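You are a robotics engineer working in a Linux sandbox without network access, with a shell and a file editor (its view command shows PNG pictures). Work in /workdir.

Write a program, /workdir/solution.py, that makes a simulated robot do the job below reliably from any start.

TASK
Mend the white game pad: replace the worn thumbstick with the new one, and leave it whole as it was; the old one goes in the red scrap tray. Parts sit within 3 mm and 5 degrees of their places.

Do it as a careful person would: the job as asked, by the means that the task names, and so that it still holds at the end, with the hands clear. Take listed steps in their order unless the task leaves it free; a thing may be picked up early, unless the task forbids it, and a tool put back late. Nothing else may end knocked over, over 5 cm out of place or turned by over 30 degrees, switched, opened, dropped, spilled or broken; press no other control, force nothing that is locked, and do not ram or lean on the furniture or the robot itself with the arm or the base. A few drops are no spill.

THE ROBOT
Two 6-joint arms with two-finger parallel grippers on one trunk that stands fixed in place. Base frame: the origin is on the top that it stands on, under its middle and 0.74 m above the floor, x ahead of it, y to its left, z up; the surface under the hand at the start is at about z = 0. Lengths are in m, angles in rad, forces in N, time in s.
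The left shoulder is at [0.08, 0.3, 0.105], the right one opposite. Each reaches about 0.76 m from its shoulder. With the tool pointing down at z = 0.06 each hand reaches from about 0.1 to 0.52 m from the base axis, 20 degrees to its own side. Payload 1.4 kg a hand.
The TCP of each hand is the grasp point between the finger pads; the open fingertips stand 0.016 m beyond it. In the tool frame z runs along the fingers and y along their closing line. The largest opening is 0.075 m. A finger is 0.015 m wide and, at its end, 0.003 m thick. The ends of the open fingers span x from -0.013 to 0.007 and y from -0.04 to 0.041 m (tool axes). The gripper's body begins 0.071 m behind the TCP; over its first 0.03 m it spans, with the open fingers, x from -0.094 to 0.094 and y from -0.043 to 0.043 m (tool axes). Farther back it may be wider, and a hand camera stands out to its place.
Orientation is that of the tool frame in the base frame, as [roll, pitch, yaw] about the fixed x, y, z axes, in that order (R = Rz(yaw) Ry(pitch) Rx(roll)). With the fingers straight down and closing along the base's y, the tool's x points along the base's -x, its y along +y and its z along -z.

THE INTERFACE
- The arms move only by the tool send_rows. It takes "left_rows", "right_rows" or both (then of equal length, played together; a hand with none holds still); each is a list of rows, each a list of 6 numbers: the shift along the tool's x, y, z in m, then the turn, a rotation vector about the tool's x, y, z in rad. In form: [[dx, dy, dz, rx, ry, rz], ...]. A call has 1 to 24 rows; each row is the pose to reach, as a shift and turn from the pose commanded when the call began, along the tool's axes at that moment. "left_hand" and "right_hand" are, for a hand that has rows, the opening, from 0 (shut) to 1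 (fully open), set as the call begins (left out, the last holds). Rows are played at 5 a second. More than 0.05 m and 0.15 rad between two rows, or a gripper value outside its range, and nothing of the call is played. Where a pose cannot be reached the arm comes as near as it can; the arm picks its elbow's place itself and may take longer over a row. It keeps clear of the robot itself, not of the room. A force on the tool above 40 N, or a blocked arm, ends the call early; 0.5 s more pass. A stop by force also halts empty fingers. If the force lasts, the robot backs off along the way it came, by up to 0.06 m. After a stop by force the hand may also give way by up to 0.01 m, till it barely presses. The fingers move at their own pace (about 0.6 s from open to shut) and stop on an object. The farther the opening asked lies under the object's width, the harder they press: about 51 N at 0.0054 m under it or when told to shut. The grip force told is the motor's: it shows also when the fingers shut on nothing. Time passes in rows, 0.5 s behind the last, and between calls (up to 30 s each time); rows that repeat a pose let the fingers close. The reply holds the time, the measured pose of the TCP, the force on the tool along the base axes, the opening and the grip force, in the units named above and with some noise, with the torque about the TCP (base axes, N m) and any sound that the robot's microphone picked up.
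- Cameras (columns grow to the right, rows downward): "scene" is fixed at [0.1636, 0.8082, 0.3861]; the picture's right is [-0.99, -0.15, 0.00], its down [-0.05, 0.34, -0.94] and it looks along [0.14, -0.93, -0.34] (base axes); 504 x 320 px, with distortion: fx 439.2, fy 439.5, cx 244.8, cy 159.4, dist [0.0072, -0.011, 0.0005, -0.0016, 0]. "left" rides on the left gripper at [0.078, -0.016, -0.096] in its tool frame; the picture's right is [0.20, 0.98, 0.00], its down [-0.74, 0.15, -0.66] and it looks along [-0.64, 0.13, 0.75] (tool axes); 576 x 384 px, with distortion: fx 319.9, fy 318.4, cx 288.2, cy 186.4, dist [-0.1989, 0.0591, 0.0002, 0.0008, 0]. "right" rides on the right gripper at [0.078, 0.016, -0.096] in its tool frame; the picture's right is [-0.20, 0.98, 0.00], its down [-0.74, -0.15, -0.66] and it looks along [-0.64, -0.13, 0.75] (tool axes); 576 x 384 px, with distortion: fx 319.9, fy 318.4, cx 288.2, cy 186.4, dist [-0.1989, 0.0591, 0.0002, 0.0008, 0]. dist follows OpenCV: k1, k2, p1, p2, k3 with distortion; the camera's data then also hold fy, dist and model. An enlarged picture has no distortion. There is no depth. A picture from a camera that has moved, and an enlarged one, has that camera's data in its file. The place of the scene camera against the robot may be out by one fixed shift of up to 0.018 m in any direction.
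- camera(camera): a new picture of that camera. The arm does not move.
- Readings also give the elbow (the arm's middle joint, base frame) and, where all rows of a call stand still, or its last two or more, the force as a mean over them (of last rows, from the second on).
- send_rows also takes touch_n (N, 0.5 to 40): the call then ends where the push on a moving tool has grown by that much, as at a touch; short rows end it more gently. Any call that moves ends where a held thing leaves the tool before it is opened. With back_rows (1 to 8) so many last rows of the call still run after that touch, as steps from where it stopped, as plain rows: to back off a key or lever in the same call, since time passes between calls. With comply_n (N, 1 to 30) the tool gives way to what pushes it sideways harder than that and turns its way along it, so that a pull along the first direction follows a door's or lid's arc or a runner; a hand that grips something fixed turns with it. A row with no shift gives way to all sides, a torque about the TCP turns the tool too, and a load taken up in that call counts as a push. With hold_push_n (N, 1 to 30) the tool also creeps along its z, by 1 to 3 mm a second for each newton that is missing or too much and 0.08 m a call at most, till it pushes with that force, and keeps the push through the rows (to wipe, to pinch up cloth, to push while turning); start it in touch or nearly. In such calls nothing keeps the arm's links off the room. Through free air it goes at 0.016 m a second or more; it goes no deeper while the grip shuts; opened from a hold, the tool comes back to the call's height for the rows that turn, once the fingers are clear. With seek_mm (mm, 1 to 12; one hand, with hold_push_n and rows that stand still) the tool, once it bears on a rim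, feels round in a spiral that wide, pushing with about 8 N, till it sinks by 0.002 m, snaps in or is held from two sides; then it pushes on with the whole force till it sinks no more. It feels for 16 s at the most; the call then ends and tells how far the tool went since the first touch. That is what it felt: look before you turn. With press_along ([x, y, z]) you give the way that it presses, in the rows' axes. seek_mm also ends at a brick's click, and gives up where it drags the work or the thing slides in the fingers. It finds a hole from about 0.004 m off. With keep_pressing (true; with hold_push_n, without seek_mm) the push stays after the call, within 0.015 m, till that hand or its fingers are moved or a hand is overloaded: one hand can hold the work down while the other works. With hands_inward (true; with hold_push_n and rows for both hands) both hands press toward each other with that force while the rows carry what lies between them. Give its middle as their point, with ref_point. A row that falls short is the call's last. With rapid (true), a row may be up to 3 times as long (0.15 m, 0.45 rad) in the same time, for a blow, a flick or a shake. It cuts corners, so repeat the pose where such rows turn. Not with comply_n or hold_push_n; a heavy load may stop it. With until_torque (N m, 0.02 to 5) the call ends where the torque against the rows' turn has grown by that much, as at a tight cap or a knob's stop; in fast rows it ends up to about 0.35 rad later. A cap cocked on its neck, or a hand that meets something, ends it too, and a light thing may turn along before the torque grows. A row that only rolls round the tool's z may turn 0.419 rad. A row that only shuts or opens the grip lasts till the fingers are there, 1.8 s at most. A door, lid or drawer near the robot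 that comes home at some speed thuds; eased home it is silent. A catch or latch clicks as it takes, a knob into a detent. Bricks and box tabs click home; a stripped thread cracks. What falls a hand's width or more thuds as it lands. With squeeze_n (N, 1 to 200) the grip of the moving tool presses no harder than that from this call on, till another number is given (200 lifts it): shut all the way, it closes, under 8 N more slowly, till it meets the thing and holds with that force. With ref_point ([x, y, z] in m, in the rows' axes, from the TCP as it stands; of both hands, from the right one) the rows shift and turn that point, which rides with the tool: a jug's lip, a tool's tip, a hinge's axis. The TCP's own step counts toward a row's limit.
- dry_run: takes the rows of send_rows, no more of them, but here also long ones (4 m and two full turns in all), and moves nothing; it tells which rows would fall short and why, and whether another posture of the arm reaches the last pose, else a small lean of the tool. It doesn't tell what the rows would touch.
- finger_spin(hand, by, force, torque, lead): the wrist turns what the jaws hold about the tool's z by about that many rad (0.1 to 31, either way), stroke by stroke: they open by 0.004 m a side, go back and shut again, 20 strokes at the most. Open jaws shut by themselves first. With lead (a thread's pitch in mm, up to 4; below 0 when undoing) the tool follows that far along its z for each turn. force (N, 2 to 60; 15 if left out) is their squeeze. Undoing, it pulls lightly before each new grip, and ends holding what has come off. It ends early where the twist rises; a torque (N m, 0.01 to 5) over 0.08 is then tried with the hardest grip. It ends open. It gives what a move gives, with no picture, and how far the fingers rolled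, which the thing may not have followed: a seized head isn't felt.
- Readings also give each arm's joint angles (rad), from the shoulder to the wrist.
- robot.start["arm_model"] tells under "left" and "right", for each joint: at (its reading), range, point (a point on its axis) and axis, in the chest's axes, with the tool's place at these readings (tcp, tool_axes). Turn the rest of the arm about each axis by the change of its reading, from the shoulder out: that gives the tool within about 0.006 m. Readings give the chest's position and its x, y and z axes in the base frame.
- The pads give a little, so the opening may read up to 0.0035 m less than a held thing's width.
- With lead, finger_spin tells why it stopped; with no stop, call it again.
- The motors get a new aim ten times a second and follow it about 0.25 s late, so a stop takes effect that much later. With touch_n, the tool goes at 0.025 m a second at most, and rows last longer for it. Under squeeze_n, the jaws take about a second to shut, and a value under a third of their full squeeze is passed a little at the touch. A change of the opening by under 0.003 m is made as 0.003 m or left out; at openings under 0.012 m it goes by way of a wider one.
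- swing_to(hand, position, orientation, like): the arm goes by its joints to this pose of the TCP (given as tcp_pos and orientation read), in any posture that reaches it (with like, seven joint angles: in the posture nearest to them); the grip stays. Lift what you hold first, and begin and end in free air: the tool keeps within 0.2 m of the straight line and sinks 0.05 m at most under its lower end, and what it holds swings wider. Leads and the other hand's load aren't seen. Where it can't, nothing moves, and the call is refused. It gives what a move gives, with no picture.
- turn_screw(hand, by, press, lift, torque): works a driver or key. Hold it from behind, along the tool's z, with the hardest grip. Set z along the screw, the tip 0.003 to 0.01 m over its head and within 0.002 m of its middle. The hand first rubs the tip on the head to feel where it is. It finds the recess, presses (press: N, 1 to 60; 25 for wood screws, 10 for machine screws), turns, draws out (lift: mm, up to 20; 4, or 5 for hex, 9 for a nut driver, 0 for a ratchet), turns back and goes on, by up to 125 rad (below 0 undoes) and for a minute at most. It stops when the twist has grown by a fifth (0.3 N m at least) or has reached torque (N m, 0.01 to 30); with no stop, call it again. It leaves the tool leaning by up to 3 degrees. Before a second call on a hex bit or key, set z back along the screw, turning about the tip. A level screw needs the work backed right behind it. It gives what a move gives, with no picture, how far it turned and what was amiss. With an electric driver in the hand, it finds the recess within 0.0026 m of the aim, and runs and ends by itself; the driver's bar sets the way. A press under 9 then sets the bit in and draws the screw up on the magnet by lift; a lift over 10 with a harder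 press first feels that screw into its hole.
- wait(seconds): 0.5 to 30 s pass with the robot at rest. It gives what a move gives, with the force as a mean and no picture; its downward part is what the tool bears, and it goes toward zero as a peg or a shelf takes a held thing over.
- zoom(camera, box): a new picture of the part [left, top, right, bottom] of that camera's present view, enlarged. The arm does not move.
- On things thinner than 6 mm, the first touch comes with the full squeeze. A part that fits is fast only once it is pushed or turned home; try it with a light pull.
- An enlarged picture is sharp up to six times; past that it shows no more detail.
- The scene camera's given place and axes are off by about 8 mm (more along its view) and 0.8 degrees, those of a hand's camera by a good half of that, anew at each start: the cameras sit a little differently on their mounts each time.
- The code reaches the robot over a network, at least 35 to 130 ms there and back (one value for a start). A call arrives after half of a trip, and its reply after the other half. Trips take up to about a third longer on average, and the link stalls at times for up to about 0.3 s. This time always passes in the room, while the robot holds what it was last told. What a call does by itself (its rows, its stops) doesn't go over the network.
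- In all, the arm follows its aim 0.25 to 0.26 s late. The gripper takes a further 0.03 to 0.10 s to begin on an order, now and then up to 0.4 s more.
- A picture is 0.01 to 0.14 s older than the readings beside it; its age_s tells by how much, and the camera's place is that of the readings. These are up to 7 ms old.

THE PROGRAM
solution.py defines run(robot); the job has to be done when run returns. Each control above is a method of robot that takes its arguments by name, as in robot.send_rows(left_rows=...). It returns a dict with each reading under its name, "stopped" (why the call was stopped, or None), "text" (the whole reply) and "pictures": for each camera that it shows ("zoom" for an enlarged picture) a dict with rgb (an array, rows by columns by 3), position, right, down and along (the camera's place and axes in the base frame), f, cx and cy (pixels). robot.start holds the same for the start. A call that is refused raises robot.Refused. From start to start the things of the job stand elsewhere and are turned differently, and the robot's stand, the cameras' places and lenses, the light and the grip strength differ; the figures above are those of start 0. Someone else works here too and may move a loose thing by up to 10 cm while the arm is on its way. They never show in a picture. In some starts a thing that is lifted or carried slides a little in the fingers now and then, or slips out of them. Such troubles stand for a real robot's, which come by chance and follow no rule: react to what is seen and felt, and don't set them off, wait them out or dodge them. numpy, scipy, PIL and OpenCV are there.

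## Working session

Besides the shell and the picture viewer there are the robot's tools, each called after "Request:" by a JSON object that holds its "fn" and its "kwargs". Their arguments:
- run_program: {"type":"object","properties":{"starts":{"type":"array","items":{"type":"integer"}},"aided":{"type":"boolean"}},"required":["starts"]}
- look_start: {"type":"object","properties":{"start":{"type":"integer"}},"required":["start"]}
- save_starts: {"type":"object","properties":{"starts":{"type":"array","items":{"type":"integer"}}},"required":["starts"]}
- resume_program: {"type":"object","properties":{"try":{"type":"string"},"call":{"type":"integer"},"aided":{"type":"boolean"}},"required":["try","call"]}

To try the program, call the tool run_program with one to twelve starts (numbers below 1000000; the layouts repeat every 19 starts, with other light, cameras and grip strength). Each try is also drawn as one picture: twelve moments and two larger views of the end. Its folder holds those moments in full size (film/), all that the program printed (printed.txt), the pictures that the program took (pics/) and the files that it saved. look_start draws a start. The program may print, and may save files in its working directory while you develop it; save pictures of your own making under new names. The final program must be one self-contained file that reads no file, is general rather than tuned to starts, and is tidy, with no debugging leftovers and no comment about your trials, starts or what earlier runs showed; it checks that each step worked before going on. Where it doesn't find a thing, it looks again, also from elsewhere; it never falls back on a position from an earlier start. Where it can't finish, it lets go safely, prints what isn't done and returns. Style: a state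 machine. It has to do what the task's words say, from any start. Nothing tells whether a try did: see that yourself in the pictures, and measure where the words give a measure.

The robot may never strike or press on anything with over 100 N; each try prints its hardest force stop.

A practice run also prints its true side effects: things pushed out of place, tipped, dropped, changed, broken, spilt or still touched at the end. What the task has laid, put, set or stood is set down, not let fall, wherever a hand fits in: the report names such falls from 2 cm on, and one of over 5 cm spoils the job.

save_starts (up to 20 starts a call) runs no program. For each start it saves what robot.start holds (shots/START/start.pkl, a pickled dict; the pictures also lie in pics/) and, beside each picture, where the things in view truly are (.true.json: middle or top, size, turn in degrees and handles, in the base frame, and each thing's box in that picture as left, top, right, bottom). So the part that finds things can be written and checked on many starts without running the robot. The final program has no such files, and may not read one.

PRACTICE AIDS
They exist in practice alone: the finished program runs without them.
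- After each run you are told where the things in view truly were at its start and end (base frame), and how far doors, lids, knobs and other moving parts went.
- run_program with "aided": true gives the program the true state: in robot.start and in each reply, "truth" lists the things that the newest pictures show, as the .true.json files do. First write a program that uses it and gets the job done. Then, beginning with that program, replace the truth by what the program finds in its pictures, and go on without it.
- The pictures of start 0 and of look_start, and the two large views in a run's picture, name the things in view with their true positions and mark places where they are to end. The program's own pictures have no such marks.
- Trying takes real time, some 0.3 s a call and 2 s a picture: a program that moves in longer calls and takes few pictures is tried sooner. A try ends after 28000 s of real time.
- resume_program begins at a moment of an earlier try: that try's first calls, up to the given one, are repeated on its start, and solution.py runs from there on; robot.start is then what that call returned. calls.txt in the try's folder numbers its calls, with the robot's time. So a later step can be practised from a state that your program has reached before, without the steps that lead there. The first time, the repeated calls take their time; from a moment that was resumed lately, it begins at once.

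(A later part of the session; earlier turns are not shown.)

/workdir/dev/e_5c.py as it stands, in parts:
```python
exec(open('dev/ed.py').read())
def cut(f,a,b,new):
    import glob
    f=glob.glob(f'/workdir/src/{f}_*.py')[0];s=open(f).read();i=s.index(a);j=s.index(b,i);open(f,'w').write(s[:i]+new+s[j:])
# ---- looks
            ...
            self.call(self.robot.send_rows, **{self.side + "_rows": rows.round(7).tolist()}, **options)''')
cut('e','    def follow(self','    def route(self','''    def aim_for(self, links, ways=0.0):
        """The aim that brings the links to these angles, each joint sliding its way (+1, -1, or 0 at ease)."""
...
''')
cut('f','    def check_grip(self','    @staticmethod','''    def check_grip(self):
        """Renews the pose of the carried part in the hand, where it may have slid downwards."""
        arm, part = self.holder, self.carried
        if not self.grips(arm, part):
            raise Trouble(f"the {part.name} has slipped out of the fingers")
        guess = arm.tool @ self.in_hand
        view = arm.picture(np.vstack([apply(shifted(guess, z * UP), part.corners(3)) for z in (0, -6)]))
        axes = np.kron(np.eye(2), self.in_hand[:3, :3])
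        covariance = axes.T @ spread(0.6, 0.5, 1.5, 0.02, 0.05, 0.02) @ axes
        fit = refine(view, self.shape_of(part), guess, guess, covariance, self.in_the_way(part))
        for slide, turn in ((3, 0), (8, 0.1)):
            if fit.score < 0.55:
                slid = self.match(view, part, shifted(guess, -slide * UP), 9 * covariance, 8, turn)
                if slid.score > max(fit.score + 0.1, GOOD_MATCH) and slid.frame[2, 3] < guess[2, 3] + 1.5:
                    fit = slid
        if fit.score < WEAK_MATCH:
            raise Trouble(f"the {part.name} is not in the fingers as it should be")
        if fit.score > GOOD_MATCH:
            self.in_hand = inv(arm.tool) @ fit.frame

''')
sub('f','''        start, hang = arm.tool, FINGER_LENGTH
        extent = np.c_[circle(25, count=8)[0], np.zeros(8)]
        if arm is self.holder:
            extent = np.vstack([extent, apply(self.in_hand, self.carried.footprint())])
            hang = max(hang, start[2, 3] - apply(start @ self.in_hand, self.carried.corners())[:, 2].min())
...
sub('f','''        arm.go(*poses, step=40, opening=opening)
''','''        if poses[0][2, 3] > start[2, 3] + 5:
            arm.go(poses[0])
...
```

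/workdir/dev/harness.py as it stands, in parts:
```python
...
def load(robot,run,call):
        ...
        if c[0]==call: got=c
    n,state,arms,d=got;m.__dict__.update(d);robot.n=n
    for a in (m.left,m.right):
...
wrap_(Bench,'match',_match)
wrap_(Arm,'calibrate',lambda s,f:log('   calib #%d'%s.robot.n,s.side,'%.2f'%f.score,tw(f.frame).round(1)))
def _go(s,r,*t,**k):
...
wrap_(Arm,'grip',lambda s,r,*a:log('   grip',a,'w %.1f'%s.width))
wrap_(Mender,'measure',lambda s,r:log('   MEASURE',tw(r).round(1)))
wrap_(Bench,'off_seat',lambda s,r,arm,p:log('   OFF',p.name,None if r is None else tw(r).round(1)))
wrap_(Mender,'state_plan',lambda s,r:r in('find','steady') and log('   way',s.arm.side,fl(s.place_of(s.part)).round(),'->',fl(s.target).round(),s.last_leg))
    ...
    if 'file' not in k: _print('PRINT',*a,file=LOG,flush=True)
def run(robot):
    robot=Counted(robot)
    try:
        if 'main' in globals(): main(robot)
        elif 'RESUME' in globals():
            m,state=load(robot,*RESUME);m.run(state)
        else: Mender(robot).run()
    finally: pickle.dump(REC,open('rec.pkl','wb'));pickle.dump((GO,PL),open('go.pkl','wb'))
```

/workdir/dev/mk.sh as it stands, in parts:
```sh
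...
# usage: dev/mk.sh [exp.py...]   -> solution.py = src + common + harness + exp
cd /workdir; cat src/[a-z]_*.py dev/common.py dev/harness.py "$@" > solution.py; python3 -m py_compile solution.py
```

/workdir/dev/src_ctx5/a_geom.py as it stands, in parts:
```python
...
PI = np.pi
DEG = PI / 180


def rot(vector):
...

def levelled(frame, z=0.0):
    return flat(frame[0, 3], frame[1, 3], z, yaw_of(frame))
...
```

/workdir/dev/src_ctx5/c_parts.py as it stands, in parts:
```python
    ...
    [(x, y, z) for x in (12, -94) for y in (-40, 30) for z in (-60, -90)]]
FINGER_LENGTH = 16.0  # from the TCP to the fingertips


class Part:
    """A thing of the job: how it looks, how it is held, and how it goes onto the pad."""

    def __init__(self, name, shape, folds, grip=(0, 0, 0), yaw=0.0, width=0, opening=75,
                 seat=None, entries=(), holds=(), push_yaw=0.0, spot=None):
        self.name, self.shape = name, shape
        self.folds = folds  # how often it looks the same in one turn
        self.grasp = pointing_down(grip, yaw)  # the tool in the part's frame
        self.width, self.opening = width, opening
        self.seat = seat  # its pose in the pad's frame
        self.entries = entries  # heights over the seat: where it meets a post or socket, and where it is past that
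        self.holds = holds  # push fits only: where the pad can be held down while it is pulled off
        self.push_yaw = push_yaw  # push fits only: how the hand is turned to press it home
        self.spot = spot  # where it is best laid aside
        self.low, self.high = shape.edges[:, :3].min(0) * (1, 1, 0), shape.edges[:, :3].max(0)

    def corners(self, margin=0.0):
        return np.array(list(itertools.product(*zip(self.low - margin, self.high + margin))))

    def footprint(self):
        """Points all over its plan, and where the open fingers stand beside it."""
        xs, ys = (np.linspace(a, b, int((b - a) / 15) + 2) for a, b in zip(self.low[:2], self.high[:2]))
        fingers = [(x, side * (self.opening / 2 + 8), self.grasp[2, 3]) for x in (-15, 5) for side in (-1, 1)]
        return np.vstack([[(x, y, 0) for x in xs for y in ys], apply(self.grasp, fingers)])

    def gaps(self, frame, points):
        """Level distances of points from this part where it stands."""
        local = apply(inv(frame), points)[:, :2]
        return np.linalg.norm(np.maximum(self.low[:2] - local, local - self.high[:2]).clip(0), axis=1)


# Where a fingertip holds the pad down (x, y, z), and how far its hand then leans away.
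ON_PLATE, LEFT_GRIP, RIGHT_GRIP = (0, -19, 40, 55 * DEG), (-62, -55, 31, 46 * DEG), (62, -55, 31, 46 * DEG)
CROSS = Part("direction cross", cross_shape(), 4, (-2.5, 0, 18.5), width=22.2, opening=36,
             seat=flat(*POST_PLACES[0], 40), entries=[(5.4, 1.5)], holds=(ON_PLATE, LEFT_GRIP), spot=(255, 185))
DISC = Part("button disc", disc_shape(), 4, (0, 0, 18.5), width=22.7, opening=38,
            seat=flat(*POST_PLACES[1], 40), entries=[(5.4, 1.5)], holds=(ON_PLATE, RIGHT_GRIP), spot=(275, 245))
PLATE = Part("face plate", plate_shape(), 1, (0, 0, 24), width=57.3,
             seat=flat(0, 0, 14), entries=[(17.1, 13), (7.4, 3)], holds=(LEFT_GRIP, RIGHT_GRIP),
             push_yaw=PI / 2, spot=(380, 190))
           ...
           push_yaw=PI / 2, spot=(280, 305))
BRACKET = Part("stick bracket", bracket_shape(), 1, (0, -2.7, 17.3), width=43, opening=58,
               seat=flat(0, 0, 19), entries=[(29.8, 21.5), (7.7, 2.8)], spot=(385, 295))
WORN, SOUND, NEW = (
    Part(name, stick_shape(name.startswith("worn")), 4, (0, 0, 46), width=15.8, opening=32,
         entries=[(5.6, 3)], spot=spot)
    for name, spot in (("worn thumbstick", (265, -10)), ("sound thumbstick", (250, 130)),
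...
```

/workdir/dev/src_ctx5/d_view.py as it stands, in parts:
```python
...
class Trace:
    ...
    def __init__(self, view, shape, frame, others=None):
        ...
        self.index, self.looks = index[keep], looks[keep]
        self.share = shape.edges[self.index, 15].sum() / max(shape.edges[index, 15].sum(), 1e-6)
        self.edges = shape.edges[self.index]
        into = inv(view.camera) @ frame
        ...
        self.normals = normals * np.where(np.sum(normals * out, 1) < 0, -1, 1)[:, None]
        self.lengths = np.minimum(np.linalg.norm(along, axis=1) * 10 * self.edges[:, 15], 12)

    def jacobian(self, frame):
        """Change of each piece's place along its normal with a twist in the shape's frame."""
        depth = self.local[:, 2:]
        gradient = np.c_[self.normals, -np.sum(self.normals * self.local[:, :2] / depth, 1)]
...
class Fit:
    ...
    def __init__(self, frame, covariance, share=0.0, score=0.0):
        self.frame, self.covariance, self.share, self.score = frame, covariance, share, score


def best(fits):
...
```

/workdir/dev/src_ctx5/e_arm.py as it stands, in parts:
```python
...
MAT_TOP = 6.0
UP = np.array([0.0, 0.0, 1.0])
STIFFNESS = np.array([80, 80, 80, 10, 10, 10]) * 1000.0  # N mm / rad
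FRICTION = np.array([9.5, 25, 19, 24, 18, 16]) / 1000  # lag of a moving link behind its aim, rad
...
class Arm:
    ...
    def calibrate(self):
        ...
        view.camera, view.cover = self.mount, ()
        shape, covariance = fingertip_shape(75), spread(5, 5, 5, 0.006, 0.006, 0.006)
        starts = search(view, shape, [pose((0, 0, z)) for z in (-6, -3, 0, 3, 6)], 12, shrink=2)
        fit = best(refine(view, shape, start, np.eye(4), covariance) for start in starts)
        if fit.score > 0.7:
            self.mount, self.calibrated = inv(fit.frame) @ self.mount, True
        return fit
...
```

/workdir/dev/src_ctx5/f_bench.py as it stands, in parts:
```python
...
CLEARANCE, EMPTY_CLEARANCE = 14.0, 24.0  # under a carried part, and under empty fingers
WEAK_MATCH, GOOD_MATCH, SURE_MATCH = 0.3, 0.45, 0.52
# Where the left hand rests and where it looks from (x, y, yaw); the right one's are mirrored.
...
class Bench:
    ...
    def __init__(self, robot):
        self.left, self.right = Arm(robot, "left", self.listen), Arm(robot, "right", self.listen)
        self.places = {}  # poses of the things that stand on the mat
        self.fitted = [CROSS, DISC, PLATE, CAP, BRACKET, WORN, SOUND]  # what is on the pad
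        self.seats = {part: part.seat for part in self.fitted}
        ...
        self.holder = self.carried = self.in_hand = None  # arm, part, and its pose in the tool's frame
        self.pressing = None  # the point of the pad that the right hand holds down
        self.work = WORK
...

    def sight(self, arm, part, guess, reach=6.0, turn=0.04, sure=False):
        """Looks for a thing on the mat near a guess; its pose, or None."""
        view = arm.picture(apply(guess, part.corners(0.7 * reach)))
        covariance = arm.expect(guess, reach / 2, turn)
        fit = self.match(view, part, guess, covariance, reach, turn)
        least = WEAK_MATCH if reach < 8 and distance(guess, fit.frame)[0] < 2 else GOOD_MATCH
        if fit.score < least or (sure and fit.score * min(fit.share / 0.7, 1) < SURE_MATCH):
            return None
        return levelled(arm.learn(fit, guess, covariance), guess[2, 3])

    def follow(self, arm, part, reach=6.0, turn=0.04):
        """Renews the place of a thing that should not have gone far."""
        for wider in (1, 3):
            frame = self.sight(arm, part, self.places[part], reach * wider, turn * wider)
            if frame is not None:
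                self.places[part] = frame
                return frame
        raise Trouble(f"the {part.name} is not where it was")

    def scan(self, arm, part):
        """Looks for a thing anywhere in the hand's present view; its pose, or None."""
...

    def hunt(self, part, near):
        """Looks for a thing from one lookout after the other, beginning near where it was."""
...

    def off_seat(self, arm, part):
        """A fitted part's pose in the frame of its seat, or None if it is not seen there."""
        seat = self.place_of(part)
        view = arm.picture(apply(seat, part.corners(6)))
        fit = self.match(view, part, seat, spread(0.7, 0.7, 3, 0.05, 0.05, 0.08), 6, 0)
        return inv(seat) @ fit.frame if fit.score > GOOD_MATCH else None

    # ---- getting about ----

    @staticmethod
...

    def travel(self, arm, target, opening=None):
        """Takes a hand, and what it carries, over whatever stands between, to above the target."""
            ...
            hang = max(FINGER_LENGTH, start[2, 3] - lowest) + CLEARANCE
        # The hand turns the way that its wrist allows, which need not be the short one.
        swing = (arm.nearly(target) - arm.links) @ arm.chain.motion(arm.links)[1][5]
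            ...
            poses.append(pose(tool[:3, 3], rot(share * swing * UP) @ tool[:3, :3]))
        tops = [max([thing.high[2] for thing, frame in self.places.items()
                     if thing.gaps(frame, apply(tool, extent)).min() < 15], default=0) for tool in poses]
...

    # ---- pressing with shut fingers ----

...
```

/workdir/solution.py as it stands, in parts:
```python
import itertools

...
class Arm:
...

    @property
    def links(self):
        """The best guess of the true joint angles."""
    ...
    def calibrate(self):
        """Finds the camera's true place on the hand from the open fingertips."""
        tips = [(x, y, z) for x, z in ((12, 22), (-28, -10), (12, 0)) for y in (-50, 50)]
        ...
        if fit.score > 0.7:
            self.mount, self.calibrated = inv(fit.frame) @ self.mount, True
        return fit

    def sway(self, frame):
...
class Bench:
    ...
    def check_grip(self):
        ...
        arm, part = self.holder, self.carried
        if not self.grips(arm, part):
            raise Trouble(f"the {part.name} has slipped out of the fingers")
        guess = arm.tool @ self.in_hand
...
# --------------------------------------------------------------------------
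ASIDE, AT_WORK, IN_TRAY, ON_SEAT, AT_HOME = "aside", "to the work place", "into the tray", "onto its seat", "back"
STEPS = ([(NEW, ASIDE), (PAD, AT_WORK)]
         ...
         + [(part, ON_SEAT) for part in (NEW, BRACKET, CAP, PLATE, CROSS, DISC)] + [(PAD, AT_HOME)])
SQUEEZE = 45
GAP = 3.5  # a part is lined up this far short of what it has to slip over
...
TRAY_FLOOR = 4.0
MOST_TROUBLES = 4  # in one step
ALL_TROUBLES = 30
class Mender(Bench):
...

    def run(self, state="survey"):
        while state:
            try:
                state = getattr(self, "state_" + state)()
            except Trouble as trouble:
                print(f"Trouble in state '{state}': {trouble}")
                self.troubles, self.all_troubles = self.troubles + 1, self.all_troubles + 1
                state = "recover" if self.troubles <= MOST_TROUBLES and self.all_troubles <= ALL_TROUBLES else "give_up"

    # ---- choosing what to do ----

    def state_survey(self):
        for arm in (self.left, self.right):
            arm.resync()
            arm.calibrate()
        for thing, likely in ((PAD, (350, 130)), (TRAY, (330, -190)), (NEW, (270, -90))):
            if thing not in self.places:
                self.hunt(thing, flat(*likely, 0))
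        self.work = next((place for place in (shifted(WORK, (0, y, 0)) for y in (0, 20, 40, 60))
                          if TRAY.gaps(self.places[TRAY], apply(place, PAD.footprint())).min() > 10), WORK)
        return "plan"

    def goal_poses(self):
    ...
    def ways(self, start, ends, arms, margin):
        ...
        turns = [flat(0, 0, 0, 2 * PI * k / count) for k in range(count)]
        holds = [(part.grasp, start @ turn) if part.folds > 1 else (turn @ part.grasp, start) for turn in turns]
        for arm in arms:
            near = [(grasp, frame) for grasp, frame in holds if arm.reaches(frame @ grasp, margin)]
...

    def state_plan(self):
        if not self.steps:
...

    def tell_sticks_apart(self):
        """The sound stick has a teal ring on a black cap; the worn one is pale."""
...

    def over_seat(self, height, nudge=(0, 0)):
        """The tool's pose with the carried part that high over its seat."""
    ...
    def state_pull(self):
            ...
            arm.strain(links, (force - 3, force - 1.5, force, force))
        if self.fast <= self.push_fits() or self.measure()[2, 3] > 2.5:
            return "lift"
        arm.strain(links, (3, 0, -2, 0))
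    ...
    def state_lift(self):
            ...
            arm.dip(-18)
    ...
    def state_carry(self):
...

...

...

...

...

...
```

```bash
cd /workdir && cat dev/ed.py && grep -n "def cut" -A8 dev/e_5c.py && cat > dev/e_6a.py <<'E'
exec(open('dev/ed.py').read())
def cut(f,a,b,new):
    import glob
    p=glob.glob(f'/workdir/src/{f}_*.py')[0];s=open(p).read();i=s.index(a);j=s.index(b,i);open(p,'w').write(s[:i]+new+s[j:])
# ---- geometry
sub('a','DEG = PI / 180\n','DEG = PI / 180\nUP = np.array([0.0, 0.0, 1.0])\n')
sub('e','UP = np.array([0.0, 0.0, 1.0])\n','')
sub('a','def levelled(','''def lean_of(tool):
    return PI - tilt_of(tool)


def attitudes(yaw, most_turn, most_tilt, step):
    """Rotations about a step apart: turned from a yaw, and then tilted, by up to so much."""
    turns = np.linspace(-most_turn, most_turn, 2 * int(most_turn / step + 0.5) + 1)
    return [rot(tilt * np.array([np.cos(way), np.sin(way), 0])) @ rot((yaw + turn) * UP)
            for tilt in np.linspace(0, most_tilt, int(most_tilt / step + 0.5) + 1)
            for way in np.linspace(0, 2 * PI, int(2 * PI * np.sin(tilt) / step) + 1, endpoint=False)
            for turn in turns]


def levelled(''')
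# ---- parts
cut('c','FINGER_LENGTH = 16.0','# Where a fingertip holds','''FINGER_LENGTH = 16.0  # from the TCP to the fingertips


def hand_points(opening):
    """Points all over the fingers and the front of the gripper's body, in the tool's frame."""
    fingers = [(x, side * (opening / 2 + y), FINGER_LENGTH - back) for back in (0, 2, 5, 9, 14, 20, 28, 40, 55)
               for x in np.linspace(-6 - 0.86 * back, 7 + 0.2 * max(back - 16, 0), 7)
               for y in np.linspace(0, 3.3 + 0.17 * back + 0.16 * max(back - 21, 0), 3) for side in (-1, 1)]
    return np.array(fingers + list(itertools.product(np.linspace(-94, 94, 13), (-43, -21, 0, 21, 43), (-71,))))


class Part:
    """A thing of the job: how it looks, how it is held, and how it goes onto the pad."""

    def __init__(self, name, shape, folds, grip=(0, 0, 0), yaw=0.0, width=0, opening=75, waist=4.8, deeper=0.0,
                 seat=None, entries=(), holds=(), push_yaw=0.0, spot=None):
        self.name, self.shape = name, shape
        self.folds = folds  # how often it looks the same in one turn
        self.grasp = pointing_down(grip, yaw)  # the tool in the part's frame
        self.width, self.opening = width, opening
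        self.waist = waist  # height of the middle of the faces that are gripped
        self.deeper = deeper  # the fingers reach this much farther down where it is on its seat
        self.seat = seat  # its pose in the pad's frame
        self.entries = entries  # heights over the seat: where it meets a post or socket, and where it is past that
        self.holds = holds  # push fits only: where the pad can be held down while it is pulled off
        self.push_yaw = push_yaw  # push fits only: how the hand is turned to press it home
        self.spot = spot  # where it is best laid aside
        self.low, self.high = shape.edges[:, :3].min(0) * (1, 1, 0), shape.edges[:, :3].max(0)
        self.middle, self.long = (self.low + self.high) / 2, self.high[0] > 30

    def corners(self, margin=0.0):
        return np.array(list(itertools.product(*zip(self.low - margin, self.high + margin))))

    def plan(self, z=0.0):
        """Points all over its plan."""
        xs, ys = (np.linspace(a, b, int((b - a) / 15) + 2) for a, b in zip(self.low[:2], self.high[:2]))
        return np.array(list(itertools.product(xs, ys, (z,))))

    def footprint(self):
        """Its plan, and where the open fingers stand beside it."""
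        fingers = [(x, side * (self.opening / 2 + 8), self.grasp[2, 3]) for x in (-15, 5) for side in (-1, 1)]
        return np.vstack([self.plan(), apply(self.grasp, fingers)])

    def gaps(self, frame, points):
        """Level distances of points from this part where it stands or lies."""
        into = inv(levelled(frame))
        corners, local = apply(into @ frame, self.corners())[:, :2], apply(into, points)[:, :2]
        return np.linalg.norm(np.maximum(corners.min(0) - local, local - corners.max(0)).clip(0), axis=1)

    def pinches(self):
        """Each pair of faces that the fingers can take it by: a pose between them, y across, and their distance."""
        if not self.long:
            yaws = np.arange(0, 360, 90 if self is CROSS else 15) * DEG
            return [(pointing_down((0, 0, self.waist), yaw), self.width) for yaw in yaws]
        pinches = [(pointing_down((x * self.high[0], self.middle[1], self.waist)), self.width)
                   for x in np.linspace(-0.8, 0.8, 9)]
        pinches += [(pose((0, y, self.middle[2]), rot((PI / 2, 0, 0))), self.high[2])
                    for y in (self.low[1] + 4, self.high[1] - 4)]
        return [(pinch @ flat(0, 0, 0, yaw), width) for pinch, width in pinches for yaw in (0, PI)]


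''')
sub('c','''(0, 0, 24), width=57.3,
''','''(0, 0, 24), width=57.3, waist=16,
''')
sub('c','(0, -2.7, 17.3), width=43, opening=58,','(0, -2.7, 16.7), width=43, opening=58, waist=4, deeper=3,')
sub('c','width=15.8, opening=32,\n','width=15.8, opening=32, waist=36.5,\n')
# ---- view
sub('d','''        self.share = shape.edges[self.index, 15].sum() / max(shape.edges[index, 15].sum(), 1e-6)
''','')
sub('d','''* 10 * self.edges[:, 15], 12)
''','''* 10 * self.edges[:, 15], 12)
        # A contour that runs all one way, as of a thing seen edge on, counts for little.
        least, most = np.linalg.eigvalsh(self.normals.T @ (self.normals * self.lengths[:, None]))
        self.share = self.edges[:, 15].sum() / max(shape.edges[index, 15].sum(), 1e-6) * min(4 * least / (most + 1e-6), 1)
''')
sub('d','''self.share, self.score = frame, covariance, share, score
''','''self.share, self.score = frame, covariance, share, score
        self.proof = score * min(share / 0.7, 1)
''')
# ---- arm
sub('e','''        shape, covariance = fingertip_shape(75), spread(5, 5, 5, 0.006, 0.006, 0.006)
        starts = search(view, shape, [pose((0, 0, z)) for z in (-6, -3, 0, 3, 6)], 12, shrink=2)
''','''        shape, covariance = fingertip_shape(75), spread(7, 7, 7, 0.006, 0.006, 0.006)
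        depths = [pose(depth * self.mount[:3, 2]) for depth in np.arange(-21, 22, 1.5)]
        starts = search(view, shape, depths, 15, shrink=2, keep=4)
''')
sub('e','if fit.score > 0.7:\n            self.mount','if fit.score > 0.65:\n            self.mount')
# ---- bench
sub('f','''WEAK_MATCH, GOOD_MATCH''','''MOST_LEAN = 35 * DEG  # of a hand near the mat
WEAK_MATCH, GOOD_MATCH''')
sub('f','''        self.places = {}  # poses of the things that stand on the mat
''','''        self.places = {}  # poses of the things on the mat
        self.askew = set()  # those of them that do not stand flat on it
''')
sub('f','''        self.pressing = None  # the point''','''        self.width = 0.0  # of the part, where it is held
        self.pressing = None  # the point''')
cut('f','    def sight(','    def follow(','''    def sight(self, arm, part, guess, reach=6.0, turn=0.04, sure=False):
        """Looks for a thing near a guess; its pose, or None."""
        view = arm.picture(apply(guess, part.corners(0.7 * reach)))
        askew = part in self.askew
        covariance = spread(*[reach / 2] * 3, *[turn] * 3) if askew else arm.expect(guess, reach / 2, turn)
        fit = self.match(view, part, guess, covariance, reach, turn)
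        least = WEAK_MATCH if reach < 8 and distance(guess, fit.frame)[0] < 2 else GOOD_MATCH
        if fit.score < least or (sure and fit.proof < SURE_MATCH):
            return None
        return fit.frame if askew else levelled(arm.learn(fit, guess, covariance), guess[2, 3])

    def glance(self, arm, part, reach=40.0, turn=0.12):
        """Renews the place of a thing; tells whether it was seen."""
        frame = self.sight(arm, part, self.places[part], reach, turn)
        if frame is not None:
            self.places[part] = frame
        return frame is not None

''')
cut('f','        for wider in (1, 3):','    def scan(','''        if not any(self.glance(arm, part, reach * wider, turn * wider) for wider in (1, 3)):
            raise Trouble(f"the {part.name} is not where it was")
        return self.places[part]

''')
cut('f','    def hunt(','    def check_grip(','''    def lookouts(self, near, arms):
        """Takes a hand to one lookout after the other, beginning near a pose; yields its arm there."""
        lookouts = [(arm, self.mirrored(arm, place, 130)) for place in LOOKOUTS for arm in arms]
        lookouts.sort(key=lambda item: np.linalg.norm(apply(item[1], (-40, 0, 146))[:2] - near[:2, 3]))
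        for arm, lookout in lookouts:
            self.make_way_for(arm)
            self.travel(arm, lookout, opening=None if self.holder else 75)
            yield arm

    def hunt(self, part, near):
        """Looks all over the mat for a thing that stands on it; tells whether it was found."""
        self.forget(part)
        for arm in self.lookouts(near, [self.holder] if self.holder else [self.left, self.right]):
            frame = self.scan(arm, part)
            if frame is not None:
                turn = yaw_of(frame) - yaw_of(near)
                self.places[part] = frame @ flat(0, 0, 0, wrap(turn, 2 * PI / part.folds) - turn)
                return True
        return False

    def pore_over(self, view, part, near, most_turn, most_tilt):
        """The best fits of a part that lies anyhow within some centimetres of a pose."""
        eye, middle, others = view.camera[:3, 3], np.r_[apply(near, part.middle)[:2], 25], self.in_the_way(part)
        turns = attitudes(yaw_of(near), min(most_turn, PI / part.folds), most_tilt, 0.25 if part.long else 0.33)
        frames = [pose(eye + depth * (middle - eye) - turn @ part.middle, turn)
                  for turn in turns for depth in (0.82, 0.9, 0.99, 1.09, 1.2)]
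        fits = [Fit(frame, None) for frame in search(view, part.shape, frames, 50, keep=40)]
        for keep in (8, 3):
            fits = [refine(view, part.shape, fit.frame, fit.frame, spread(8, 8, 8, 0.15, 0.15, 0.15), others)
                    for fit in fits]
            fits = [fit for fit in fits if -12 < apply(fit.frame, part.corners())[:, 2].min() < 62]
            fits = sorted(fits, key=lambda fit: -fit.proof)[:keep]
        return [fit for fit in fits if fit.proof > GOOD_MATCH]

    def look_around(self, part, near, most_turn, most_tilt):
        """Looks from three sides for a part that has fallen; tells whether it was found."""
        arm = self.left if near[1, 3] > -60 else self.right
        self.make_way_for(arm)
        for side in (0, 1.1, -1.1):
            self.forget(part)
            lookout = pointing_down((*near[:2, 3], 112), yaw_of(WORK) * (arm is self.left) + side) @ pose((20, 0, 0))
            self.travel(arm, lookout, opening=75)
            self.glance(arm, PAD)
            view = arm.picture(apply(levelled(near, 15), part.corners(35)))
            for fit in self.pore_over(view, part, near, most_turn, most_tilt):
                frame = None
                if tilt_of(fit.frame) < 0.2 and fit.frame[2, 3] < 9:
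                    self.askew.discard(part)
                    guess = flat(*view.on_level(view.pixels(fit.frame[:3, 3]), 0), yaw_of(fit.frame))
                    frame = self.sight(arm, part, guess, sure=True) if tilt_of(fit.frame) < 0.07 or not part.long else None
                if frame is None:
                    self.askew.add(part)
                    frame = self.sight(arm, part, fit.frame, 8, 0.1, sure=True)
                if frame is not None:
                    self.places[part] = frame
                    return True
        self.forget(part)
        return False

    def forget(self, part):
        self.places.pop(part, None)
        self.askew.discard(part)

''')
cut('f','    def check_grip(','    def off_seat(','''    def check_grip(self):
        """Renews the pose of the carried part in the hand, where it may have slid downwards."""
        arm, part = self.holder, self.carried
        if not self.grips(arm):
            raise Trouble(f"the {part.name} has slipped out of the fingers")
        guess = arm.tool @ self.in_hand
        view = arm.picture(np.vstack([apply(shifted(guess, z * UP), part.corners(3)) for z in (0, -6)]))
        axes = np.kron(np.eye(2), self.in_hand[:3, :3])
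        covariance = axes.T @ spread(0.6, 0.5, 1.5, 0.02, 0.05, 0.02) @ axes
        fit = refine(view, self.shape_of(part), guess, guess, covariance, self.in_the_way(part))
        for slide, turn in ((3, 0), (8, 0.1), (14, 0)):
            if fit.score < 0.55:
                slid = self.match(view, part, shifted(guess, -slide * UP), 9 * covariance, 8, turn)
                risen = slid.frame[2, 3] - guess[2, 3]
                if slid.score > max(fit.score + 0.1, GOOD_MATCH) and risen < (3.5 if slid.score > 0.85 else 1.5):
                    fit = slid
        if fit.score < WEAK_MATCH:
            raise Trouble(f"the {part.name} is not in the fingers as it should be")
        if fit.score > GOOD_MATCH:
            self.in_hand = inv(arm.tool) @ fit.frame

    def grips(self, arm):
        return abs(arm.width - self.width) < 2.5

''')
cut('f','    def off_seat(','    # ---- getting about','''    def off_seat(self, arm, part):
        """How far a fitted part is seen to be from its seat: (mm aside, mm up, rad)."""
        seat = self.place_of(part)
        view = arm.picture(apply(seat, part.corners(6)))
        fit = self.match(view, part, seat, spread(0.7, 0.7, 3, 0.05, 0.05, 0.08), 6, 0)
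        off = twist(inv(seat) @ fit.frame) if fit.score > GOOD_MATCH else np.full(6, np.inf)
        return np.array([np.hypot(*off[:2]), off[2], np.linalg.norm(off[3:])])

''')
cut('f','        start, hang = arm.tool','        # The hand turns the way','''        start, points, clearance = arm.tool, hand_points(max(arm.width, opening or 0)), EMPTY_CLEARANCE
        if arm is self.holder:
            load = np.vstack([self.carried.plan(), self.carried.corners()])
            points, clearance = np.vstack([points, apply(self.in_hand, load)]), CLEARANCE
''')
cut('f','        tops = [max([thing','        if poses[0][2, 3]','''        heights = [tool[2, 3] - self.headroom(apply(tool, points)) + clearance for tool in poses]
        for i, tool in enumerate(poses):
            height = max(heights[max(i - 1, 0):i + 2])
            tool[2, 3] = height if arm is self.holder and 0 < i < len(poses) - 1 else max(height, tool[2, 3])
''')
sub('f','''    def travel(self, arm''','''    def headroom(self, points):
        """How far these points could sink before one of them is level with the mat or with a thing near it."""
        floor = np.zeros(len(points))
        for thing, frame in self.places.items():
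            top = apply(frame, thing.corners())[:, 2].max()
            floor = np.maximum(floor, top * (thing.gaps(frame, points) < 20))
        return (points[:, 2] - floor).min()

    def travel(self, arm''')
sub('f','''    # ---- pressing with shut fingers''','''    def hand_fits(self, part, frame, grasp, width, opening):
        """Whether the hand can come down around a part and shut on it without meeting anything."""
        tool, others, sky = frame @ grasp, self.in_the_way(part), 1e6 * UP
        outside = apply(tool, hand_points(opening - 2))
        swept = np.vstack([apply(tool, hand_points(gap)) for gap in (opening + 2, (opening + width) / 2, width)])
        return (swept[:, 2].min() > 0.3 and not others.hides(swept - 0.5 * UP, sky).any()
                and not part.shape.placed(frame, hiding_only=True).hides(outside, sky).any())

    def pinch_for(self, part):
        """The best (arm, grasp, width, opening) for a part that lies askew or hemmed in, or None."""
        frame, options = self.places[part], []
        for (pinch, width), pitch in itertools.product(part.pinches(), np.arange(0, 360, 8) * DEG):
            tips = pinch @ pose(rotation=rot((0, pitch, 0)))
            before, after = lean_of(frame @ tips), lean_of(tips)  # as it lies, and with the part upright
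            if before < MOST_LEAN + 0.02:
                cost = 0.5 * before + after + 2 * max(after - MOST_LEAN, 0) + abs(pinch[0, 3]) / 150
                options += [(cost - depth / 20 - gap / 100, tips @ pose((0, 0, depth - FINGER_LENGTH)), width, gap)
                            for depth in (7, 5, 3, 1, -1) for gap in (14, 8)]
        options.sort(key=lambda option: option[0])
        for arm in (self.left, self.right):
            for _, grasp, width, gap in options[:3000]:
                if self.hand_fits(part, frame, grasp, width, width + gap) and arm.reaches(frame @ grasp, 0.1):
                    return arm, grasp, width, width + gap
        return None

    def righted(self, spot):
        """The pose in which the carried part can be left at a spot, as upright as the hand can lean."""
        tool = spot @ inv(self.in_hand)
        back = rot(unit(np.cross(UP, tool[:3, 2])) * max(lean_of(tool) - MOST_LEAN, 0))
        frame = pose(apply(spot, self.carried.middle) - back @ spot[:3, :3] @ self.carried.middle, back @ spot[:3, :3])
        points = np.vstack([apply(inv(self.in_hand), hand_points(self.width)), self.carried.corners()])
        return shifted(frame, -apply(frame, points)[:, 2].min() * UP)

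    # ---- pressing with shut fingers''')
E
python3 dev/e_6a.py
```

```text
def sub(f,a,b,n=1):
    import glob
    f=glob.glob(f'/workdir/src/{f}_*.py')[0] if len(f)==1 else f
    s=open(f).read();assert a in s,(f,a);open(f,'w').write(s.replace(a,b,n))
2:def cut(f,a,b,new):
3-    import glob
4-    f=glob.glob(f'/workdir/src/{f}_*.py')[0];s=open(f).read();i=s.index(a);j=s.index(b,i);open(f,'w').write(s[:i]+new+s[j:])
5-# ---- looks
6-sub('d','''                       np.einsum("nkc,nc->nk", change, CONTRASTS[self.looks]))
7-''','''                       np.einsum("nkc,nc->nk", change, CONTRASTS[self.looks]))
8-        shaded = np.isin(self.looks, (ORANGE, BLUE))  # in deep shade these are just dark
9-        raw[shaded] = np.maximum(raw[shaded], 0.5 * change[shaded] @ CONTRASTS[DARK])
10-''')
```

```bash
cd /workdir && cat >> dev/ed.py <<'E'
def cut(f,a,b,new):
    import glob
    p=glob.glob(f'/workdir/src/{f}_*.py')[0];s=open(p).read();i=s.index(a);j=s.index(b,i);open(p,'w').write(s[:i]+new+s[j:])
E
cat > dev/e_6b.py <<'E'
exec(open('dev/ed.py').read())
cut('g','ASIDE, AT_WORK, IN_TRAY','SQUEEZE = 45','''ASIDE, AT_WORK, IN_TRAY, AT_HOME = "aside", "to the work place", "into the tray", "back to its place"
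ON_SEAT, CHECKED = "onto its seat", "checked"
STICK_CHECKS = [(SOUND, CHECKED), (NEW, CHECKED)]
STEPS = ([(NEW, ASIDE), (PAD, AT_WORK)] + [(part, ASIDE) for part in (CROSS, DISC, PLATE, CAP, BRACKET)]
         + [(SOUND, CHECKED), (WORN, IN_TRAY), (NEW, ON_SEAT), (SOUND, CHECKED), (BRACKET, ON_SEAT)] + STICK_CHECKS
         + [(part, ON_SEAT) for part in (CAP, PLATE, CROSS, DISC)] + [(PAD, AT_HOME)])
''')
cut('g','MOST_TROUBLES = 4','    @property\n    def part','''SEATED = np.array([2.0, 1.8, 0.07])  # how far off its seat a part may be: mm aside, mm up, rad
MOST_TROUBLES, MOST_STATES = 5, 150  # in one step
ALL_TROUBLES = 25


class Mender(Bench):
    def __init__(self, robot):
        super().__init__(robot)
        self.steps = list(STEPS)
        self.home = None  # where the pad stood
        self.arm = self.grasp = self.opening = self.target = None  # how the present step is done
        self.last_leg = False  # whether the target is the step's goal
        self.last_seen = None  # where a part was when it went missing
        self.states = self.troubles = self.all_troubles = 0

''')
cut('g','    def run(self','    # ---- choosing what to do','''    def run(self, state="survey"):
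        while state:
            self.states += 1
            if self.states > MOST_STATES or self.troubles > MOST_TROUBLES or self.all_troubles > ALL_TROUBLES:
                state = "give_up"
            try:
                state = getattr(self, "state_" + state)()
            except Trouble as trouble:
                print(f"Trouble in state '{state}': {trouble}")
                self.troubles, self.all_troubles = self.troubles + 1, self.all_troubles + 1
                state = "recover"

''')
cut('g','    def state_survey(','        self.work = next(','''    def state_survey(self):
        for arm in (self.left, self.right):
            arm.resync()
            arm.calibrate()
        for arm in (self.left, self.right):
            if not arm.calibrated and not any(arm.calibrate() for _ in self.lookouts(arm.tool, [arm])):
                raise Trouble(f"the {arm.side} camera does not make out the fingertips")
        for thing, likely in ((PAD, (350, 130)), (TRAY, (330, -190)), (NEW, (270, -90))):
            if thing not in self.places and not self.hunt(thing, flat(*likely, 0)):
                raise Trouble(f"the {thing.name} is nowhere to be seen")
''')
sub('e','''self.mount, True
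        return fit
''','''self.mount, True
        return self.calibrated
''')
sub('e','"""Finds the camera\'s true place on the hand from the open fingertips."""','"""Finds the camera\'s true place on the hand from the open fingertips; tells whether it has."""')
sub('g','''        holds = [(part.grasp, start @ turn) if part.folds > 1 else (turn @ part.grasp, start) for turn in turns]
''','''        grasp = shifted(part.grasp, -part.deeper * UP) if part in self.fitted else part.grasp
        holds = [(grasp, start @ turn) if part.folds > 1 else (turn @ grasp, start) for turn in turns]
''')
cut('g','    def state_plan(','    def tell_sticks_apart','''    def is_snapped(self, part):
        return bool(part.holds) and part in self.fitted and self.fast >= self.push_fits()

    def goal_is_met(self):
        part, goal = self.steps[0]
        if part in self.fitted:
            return False
        if goal == IN_TRAY:
            return TRAY.gaps(self.places[TRAY], apply(self.places[part], part.corners(-1))).max() == 0
        return goal == ASIDE and part not in self.askew and self.is_clear(part, self.places[part])

    def state_plan(self):
        if not self.steps:
            return "finish"
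        part, goal = self.steps[0]
        if goal == CHECKED:
            return "review"
        if self.goal_is_met():
            return "next"
        if part in self.askew:
            return "plan_pinch"
        if part is not PAD and (part in self.fitted or goal == ON_SEAT) and self.pad_astray():
            self.steps.insert(0, (PAD, AT_WORK))
            return "plan"
        way = self.first_leg(0.13) or self.first_leg(0.06)
        loose = part is not PAD and part not in self.fitted
        if loose and not (way and self.hand_fits(part, way[2], way[1], part.width, part.opening)):
            return "plan_pinch"
        if way is None:
            raise Trouble(f"no hand can take the {part.name} {goal}")
        self.arm, self.grasp, start, self.target = way
        self.width, self.opening = part.width, part.opening
        if part not in self.fitted:
            self.places[part] = start
        return "steady" if self.is_snapped(part) else "find"

    def state_plan_pinch(self):
        """A part that lies badly is taken in whatever way it can be, and first set down in the open."""
        way = self.pinch_for(self.part)
        if way is None:
            raise Trouble(f"the fingers cannot get at the {self.part.name}")
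        self.arm, self.grasp, self.width, self.opening = way
        self.target = None
        return "find"

    # ---- taking a part ----

    def state_steady(self):
        hold = self.part.holds[self.troubles % 2]
        if self.pressing != hold:
            self.hold_pad_down(hold)
        return "find"

    def seek(self, thing):
        """Looks all over for a thing that is not where it was."""
        before = self.places[thing]
        self.let_pad_go()
        if not self.hunt(thing, before):
            self.places[thing] = before
            raise Trouble(f"the {thing.name} is nowhere to be seen")

    def state_find(self):
        part, arm = self.part, self.arm
        thing = PAD if part in self.fitted else part
        if not self.is_snapped(part):
            self.let_pad_go()
        self.make_way_for(arm)
        before = self.places[thing]
        self.travel(arm, self.place_of(part) @ self.grasp, opening=self.opening)
        if part in self.askew:
            self.glance(arm, PAD, 20, 0.06)
            self.follow(arm, part, 12, 0.08)
        elif not self.glance(arm, thing):
            self.seek(thing)
            return "plan"
        if thing is PAD and self.home is None:
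            self.tell_sticks_apart()
        if part in self.fitted and not part.holds and np.any(self.off_seat(arm, part) > SEATED):
            raise Trouble(f"the {part.name} is not on its seat")
        if self.target is None and not self.hand_fits(part, self.places[part], self.grasp, self.width, self.opening):
            return "plan"
        return "grasp" if distance(before, self.places[thing])[0] < 30 else "plan"

''')
cut('g','        if not self.grips(arm, part):\n            raise Trouble(f"the fingers have not shut','    def over_seat(','''        if not self.grips(arm):
            raise Trouble(f"the fingers have not shut on the {part.name}")
        self.holder, self.carried = arm, part
        if part in self.fitted:
            self.fitted.remove(part)
            return "pull" if part.holds else "lift"
        self.forget(part)
        if self.target is None:
            self.check_grip()
            return "unload"
        return "carry"

    def carried_off_seat(self):
        """The carried part's pose in the frame of its seat."""
        return inv(self.places[PAD] @ self.seats[self.part]) @ self.arm.tool @ self.in_hand

    def measure(self):
        """Looks at the carried part and at the pad; the part's height over its seat."""
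        self.check_grip()
        self.follow(self.arm, PAD)
        return self.carried_off_seat()[2, 3]

''')
sub('g','self.measure()[2, 3]','self.measure()',9)
sub('g','''self.measure() > 2.5:
            return "lift"''','''self.measure() > 2.5:
            self.fast = self.push_fits()
            return "lift"''')
cut('g','        self.measure()\n        if part is BRACKET:','        top = part.entries[0][0]','''        if self.measure() < 22 and part is BRACKET:
            # Its holes are barely wider than the caps of the loose sticks.
            arm.go(self.over_seat(13), step=4)
            self.line_up(19, -GAP - 2, run_up=0.5)
            arm.dip(-18)
''')
cut('g','        if self.last_leg and self.goal in (IN_TRAY, ON_SEAT):','    def line_up(','''        if self.last_leg and self.goal in (IN_TRAY, ON_SEAT):
            thing, before = TRAY if self.goal == IN_TRAY else PAD, self.goal_poses()[0]
            seen = self.glance(arm, thing)
            if not seen:
                self.seek(thing)
            self.target = self.goal_poses()[0] @ inv(before) @ self.target
            if not seen:
                return "carry"
        self.check_grip()
        if not (self.last_leg and self.goal == ON_SEAT):
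            return "set_down"
        if apply(inv(self.in_hand), FINGER_LENGTH * UP)[2] > part.high[2] - 3.5:
            raise Trouble(f"the {part.name} has slid to the very fingertips")
        return "fit"

    def state_set_down(self):
        part, arm = self.part, self.arm
        target = self.target @ inv(self.in_hand)
        arm.go(pose((*target[:2, 3], arm.tool[2, 3]), target[:3, :3]), shifted(target, 6 * UP), step=12)
        arm.touch_down()
        self.last_seen = arm.tool @ self.in_hand
        self.let_go()
        if tilt_of(self.target) > 0.1:
            return "locate"
        self.places[part] = levelled(self.last_seen, TRAY_FLOOR if self.last_leg and self.goal == IN_TRAY else 0)
        self.follow(arm, part, 8)
        return "next" if self.last_leg else "plan"

    def let_go(self):
        """Opens the fingers and draws them back clear of the part."""
        arm, top = self.holder, apply(self.in_hand, self.carried.corners())[:, 2].min()
        arm.grip(self.opening)
        self.holder = self.carried = None
        arm.go(arm.tool @ pose(-max(FINGER_LENGTH + 10 - top, 20) * UP), step=10)

''')
cut('g','    def state_inspect(','    def state_press(','''    def state_inspect(self):
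        part, arm = self.part, self.arm
        self.follow(arm, PAD)
        off = self.off_seat(arm, part)
        if self.is_snapped(part):
            if np.isfinite(off[0]) and np.any(off > SEATED):
                self.steps.insert(0, (part, ASIDE))
                raise Trouble(f"the {part.name} has snapped in askew")
            return "next"
        if np.any(off > SEATED + (0, 1.2 * bool(part.holds), 0)):
            raise Trouble(f"the {part.name} is not on its seat")
        return "press" if part.holds else "next"

    def looks_seated(self, part):
        """Looks from above whether a fitted part is on its seat."""
        self.make_way_for(self.left)
        self.travel(self.left, self.place_of(part) @ part.grasp, opening=60)
        self.glance(self.left, PAD)
        return np.all(self.off_seat(self.left, part) < SEATED + (0, 1.2 * bool(part.holds), 0))

    def state_review(self):
        """A stick that has left its socket is fitted anew; the bracket comes off for that."""
        stick = self.part
        if self.looks_seated(stick):
            return "next"
        parts = [BRACKET, stick] if BRACKET in self.fitted else [stick]
        self.steps[:0] = [(part, ASIDE) for part in parts] + [(part, ON_SEAT) for part in parts[::-1]]
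        raise Trouble(f"the {stick.name} is not on its seat")

''')
sub('g','        self.troubles, self.fast = 0, self.push_fits()','        self.states, self.troubles, self.fast = 0, 0, self.push_fits()')
cut('g','    # ---- ending ----','def run(robot)','''    # ---- setting things right ----

    def free_hand(self):
        """Opens the working hand and raises it."""
        arm, self.holder, self.carried = self.arm, None, None
        arm.grip(max(self.opening, arm.width))
        arm.go(shifted(arm.tool, max(95 - arm.tool[2, 3], 5) * UP), step=10)

    def state_recover(self):
        """Frees the hands, unless one still has the part."""
        for arm in (self.left, self.right):
            arm.sag, arm.friction = arm.sag / 2, (arm.friction + FRICTION) / 2
        self.let_pad_go()
        if not self.steps or self.arm is None:
            return "survey" if self.steps else "finish"
        part = self.part
        if self.holder and self.grips(self.holder):
            return "unload"
        if self.holder:
            self.last_seen = self.arm.tool @ self.in_hand
        elif part in self.fitted or part in self.places:
            self.last_seen = self.place_of(part)
        self.free_hand()
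        return "plan" if self.goal == CHECKED else "locate"

    def check_sticks_first(self):
        """A bracket that has gone wrong on its way on may have moved the sticks."""
        if self.steps[0] == (BRACKET, ON_SEAT):
            self.steps[:0] = [(BRACKET, ASIDE)] + STICK_CHECKS

    def state_unload(self):
        """The part in the fingers is left on its seat, or laid in the open to be gripped anew."""
        part, arm = self.part, self.arm
        frame = arm.tool @ self.in_hand
        off = np.eye(4) * np.nan if part is PAD else self.carried_off_seat()
        if self.target is not None and np.linalg.norm(off[:3, 3]) < 3 and tilt_of(off) < 0.1:
            self.let_go()
            self.last_seen = frame
            return "locate"
        self.check_sticks_first()
        yaws = yaw_of(frame) + np.array([0, 0.6, -0.6, 1.2, -1.2, 1.8, -1.8, 2.5, -2.5])
        spots = map(self.righted, itertools.islice(self.free_spots(part, part.spot or frame[:2, 3], yaws), 1500))
        grasp = inv(self.in_hand)
        self.target, self.last_leg = next((spot for spot in spots if arm.reaches(spot @ grasp, 0.12)
                                           and self.hand_fits(part, shifted(spot, UP), grasp, self.width)), None), False
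        if self.target is None:
            raise Trouble(f"there is no room to set the {part.name} down")
        return "lift" if np.hypot(*off[:2, 3]) < 7 and off[2, 3] < part.entries[0][0] - 2 else "carry"

    def state_locate(self):
        """Looks for the part on its seat, then near where it was, then all over."""
        part, near = self.part, self.last_seen
        if part is not PAD and self.over_pad(near[:3, 3], 20):
            self.forget(part)
            self.fitted += [part] * (part not in self.fitted)
            if self.is_snapped(part) or self.looks_seated(part):
                self.arm = self.left
                return "inspect" if self.goal == ON_SEAT else "plan"
            self.fitted.remove(part)
        self.check_sticks_first()
        if (part is not PAD and self.look_around(part, near, 0.6, 0.8) or self.hunt(part, near)
                or part is not PAD and self.look_around(part, near, PI, PI)):
            return "plan"
        raise Trouble(f"the {part.name} is nowhere to be seen")

    # ---- ending ----

    def state_finish(self):
        self.rest(self.right)
        self.rest(self.left)
        print("The game pad is mended.")

    def state_give_up(self):
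        """Sets down what is held, takes the hands away, and tells what is left to do."""
        actions = [self.let_pad_go]
        if self.holder:
            actions.append(lambda: self.holder.touch_down(16))
        if self.arm:
            actions.append(self.free_hand)
        for action in actions + [lambda: self.rest(self.right), lambda: self.rest(self.left)]:
            try:
                action()
            except Trouble as trouble:
                print(f"While giving up: {trouble}")
        for part, goal in self.steps:
            print(f"Not done: {part.name} {goal}")


''')
sub('f','''    def hand_fits(self, part, frame, grasp, width, opening):
        """Whether the hand can come down around a part and shut on it without meeting anything."""
        tool, others, sky = frame @ grasp, self.in_the_way(part), 1e6 * UP
        outside = apply(tool, hand_points(opening - 2))
        swept = np.vstack([apply(tool, hand_points(gap)) for gap in (opening + 2, (opening + width) / 2, width)])
        return (swept[:, 2].min() > 0.3 and not others.hides(swept - 0.5 * UP, sky).any()
                and not part.shape.placed(frame, hiding_only=True).hides(outside, sky).any())
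''','''    def hand_fits(self, part, frame, grasp, width, opening=None):
        """Whether the hand can be at a part without meeting anything; with an opening, also come down around it."""
        tool, gaps = frame @ grasp, np.linspace(width, (opening or width) + 2, 3)
        swept = apply(tool, np.vstack([hand_points(gap) for gap in gaps]))
        if swept[:, 2].min() < 0.3 or self.in_the_way(part).hides(swept - 0.5 * UP, SKY).any():
            return False
        return not (opening and part.shape.placed(frame, hiding_only=True).hides(apply(tool, hand_points(opening - 2)), SKY).any())
''')
sub('f','MOST_LEAN = 35','SKY = 1e6 * UP\nMOST_LEAN = 35')
sub('c','def hand_points(','@functools.lru_cache(64)\ndef hand_points(')
sub('a','import itertools','import functools\nimport itertools')
# harness
sub('dev/harness.py',"wrap_(Arm,'calibrate',lambda s,f:log('   calib #%d'%s.robot.n,s.side,'%.2f'%f.score,tw(f.frame).round(1)))","wrap_(Arm,'calibrate',lambda s,f:log('   calib #%d'%s.robot.n,s.side,'%.2f'%LASTBEST[0].score,tw(LASTBEST[0].frame).round(1)))\nLASTBEST=[None];_best=best\ndef best(f):\n    LASTBEST[0]=_best(f);return LASTBEST[0]")
sub('dev/harness.py',"log('   MEASURE',tw(r).round(1))","log('   MEASURE',tw(s.carried_off_seat()).round(1))")
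sub('dev/harness.py',"None if r is None else tw(r).round(1)))","(r*(1,1,57.3)).round(1)))\nwrap_(Mender,'state_plan_pinch',lambda s,r:log('   pinch',s.arm.side,'part',fl(s.places[s.part]).round(1),'grasp',s.grasp[:3,3].round(1),'lean %.0f %.0f'%(lean_of(s.places[s.part]@s.grasp)/DEG,lean_of(s.grasp)/DEG),s.width,s.opening))\nwrap_(Mender,'state_unload',lambda s,r:r!='locate' and log('   unload to',fl(s.target).round(1),r))\ndef _po(s,r,view,part,*a):\n    for f in r: view.rec['fits'].append(dict(part=part.name,frame=f.frame,guess=f.frame,score=f.score,fitted=[p.name for p in s.fitted],carried=None,in_hand=s.in_hand,places={p.name:f for p,f in s.places.items()},seats={p.name:f for p,f in s.seats.items()}))\n    log('   PORE #%d'%view.rec['n'],*['%.2f %s'%(f.proof,fl(f.frame).round(1)) for f in r])\nwrap_(Bench,'pore_over',_po)")
sub('dev/harness.py',"n,state,arms,d=got;m.__dict__.update(d);robot.n=n","n,state,arms,d=got;m.__dict__.update(dict(askew=set(),states=0,**(dict(width=d['steps'][0][0].width,opening=d['steps'][0][0].opening))));m.__dict__.update(d);robot.n=n")
E
python3 dev/e_6b.py && dev/mk.sh && grep -n "\[211\]\|\[213\]" runs/042_start52/log.txt; grep -n "\[366\]" runs/042_start54/log.txt; python3 -m pyflakes solution.py 2>/dev/null | head
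```

```text
228:[211] CARRY ('stick bracket', 'aside') t=370 real=617
231:[213] RECOVER ('stick bracket', 'aside') t=375 real=622
387:[366] RECOVER ('stick bracket', 'onto its seat') t=625 real=937
```

```bash
cd /workdir && cat > dev/rs.sh <<'E'
#!/bin/bash
# usage: dev/rs.sh RUN:call [RUN:call ...] [exp.py]   (the one whose time matches is resumed)
cd /workdir; L=""; X=""
for a in "$@"; do if [[ $a == *.py ]]; then X="$X $a"; else L="$L('${a%%:*}',${a##*:}),"; fi; done
echo "RESUME=[$L]" > dev/resume_.py; dev/mk.sh dev/resume_.py $X
E
python3 - <<'E'
exec(open('/workdir/dev/ed.py').read())
sub('/workdir/dev/harness.py','''        if 'main' in globals(): main(robot)
        elif 'RESUME' in globals():
            m,state=load(robot,*RESUME);m.run(state)
''','''        if 'RESUME' in globals():
            def when(r): return next(float(l.split()[1]) for l in open(f'/workdir/runs/{r[0]}/calls.txt') if l.split()[0]==str(r[1]))
            r=min(RESUME,key=lambda r:abs(when(r)-robot.start['time']));log('resumed',r)
            m,state=load(robot,*r)
            if 'main' in globals(): main(m,state)
            else: m.run(state)
        elif 'main' in globals(): main(robot)
''')
E
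cat > dev/x_stop.py <<'E'
def main(m,state):
    nxt=Mender.state_next
    def stop(s):
        part,goal=s.steps[0];r=nxt(s)
        return None if (part,goal) in ((CAP,ON_SEAT),(WORN,IN_TRAY)) else r
    Mender.state_next=stop
    m.run(state)
E
dev/rs.sh 042_start52:213 042_start54:366 dev/x_stop.py
```

```text
(no output)
```

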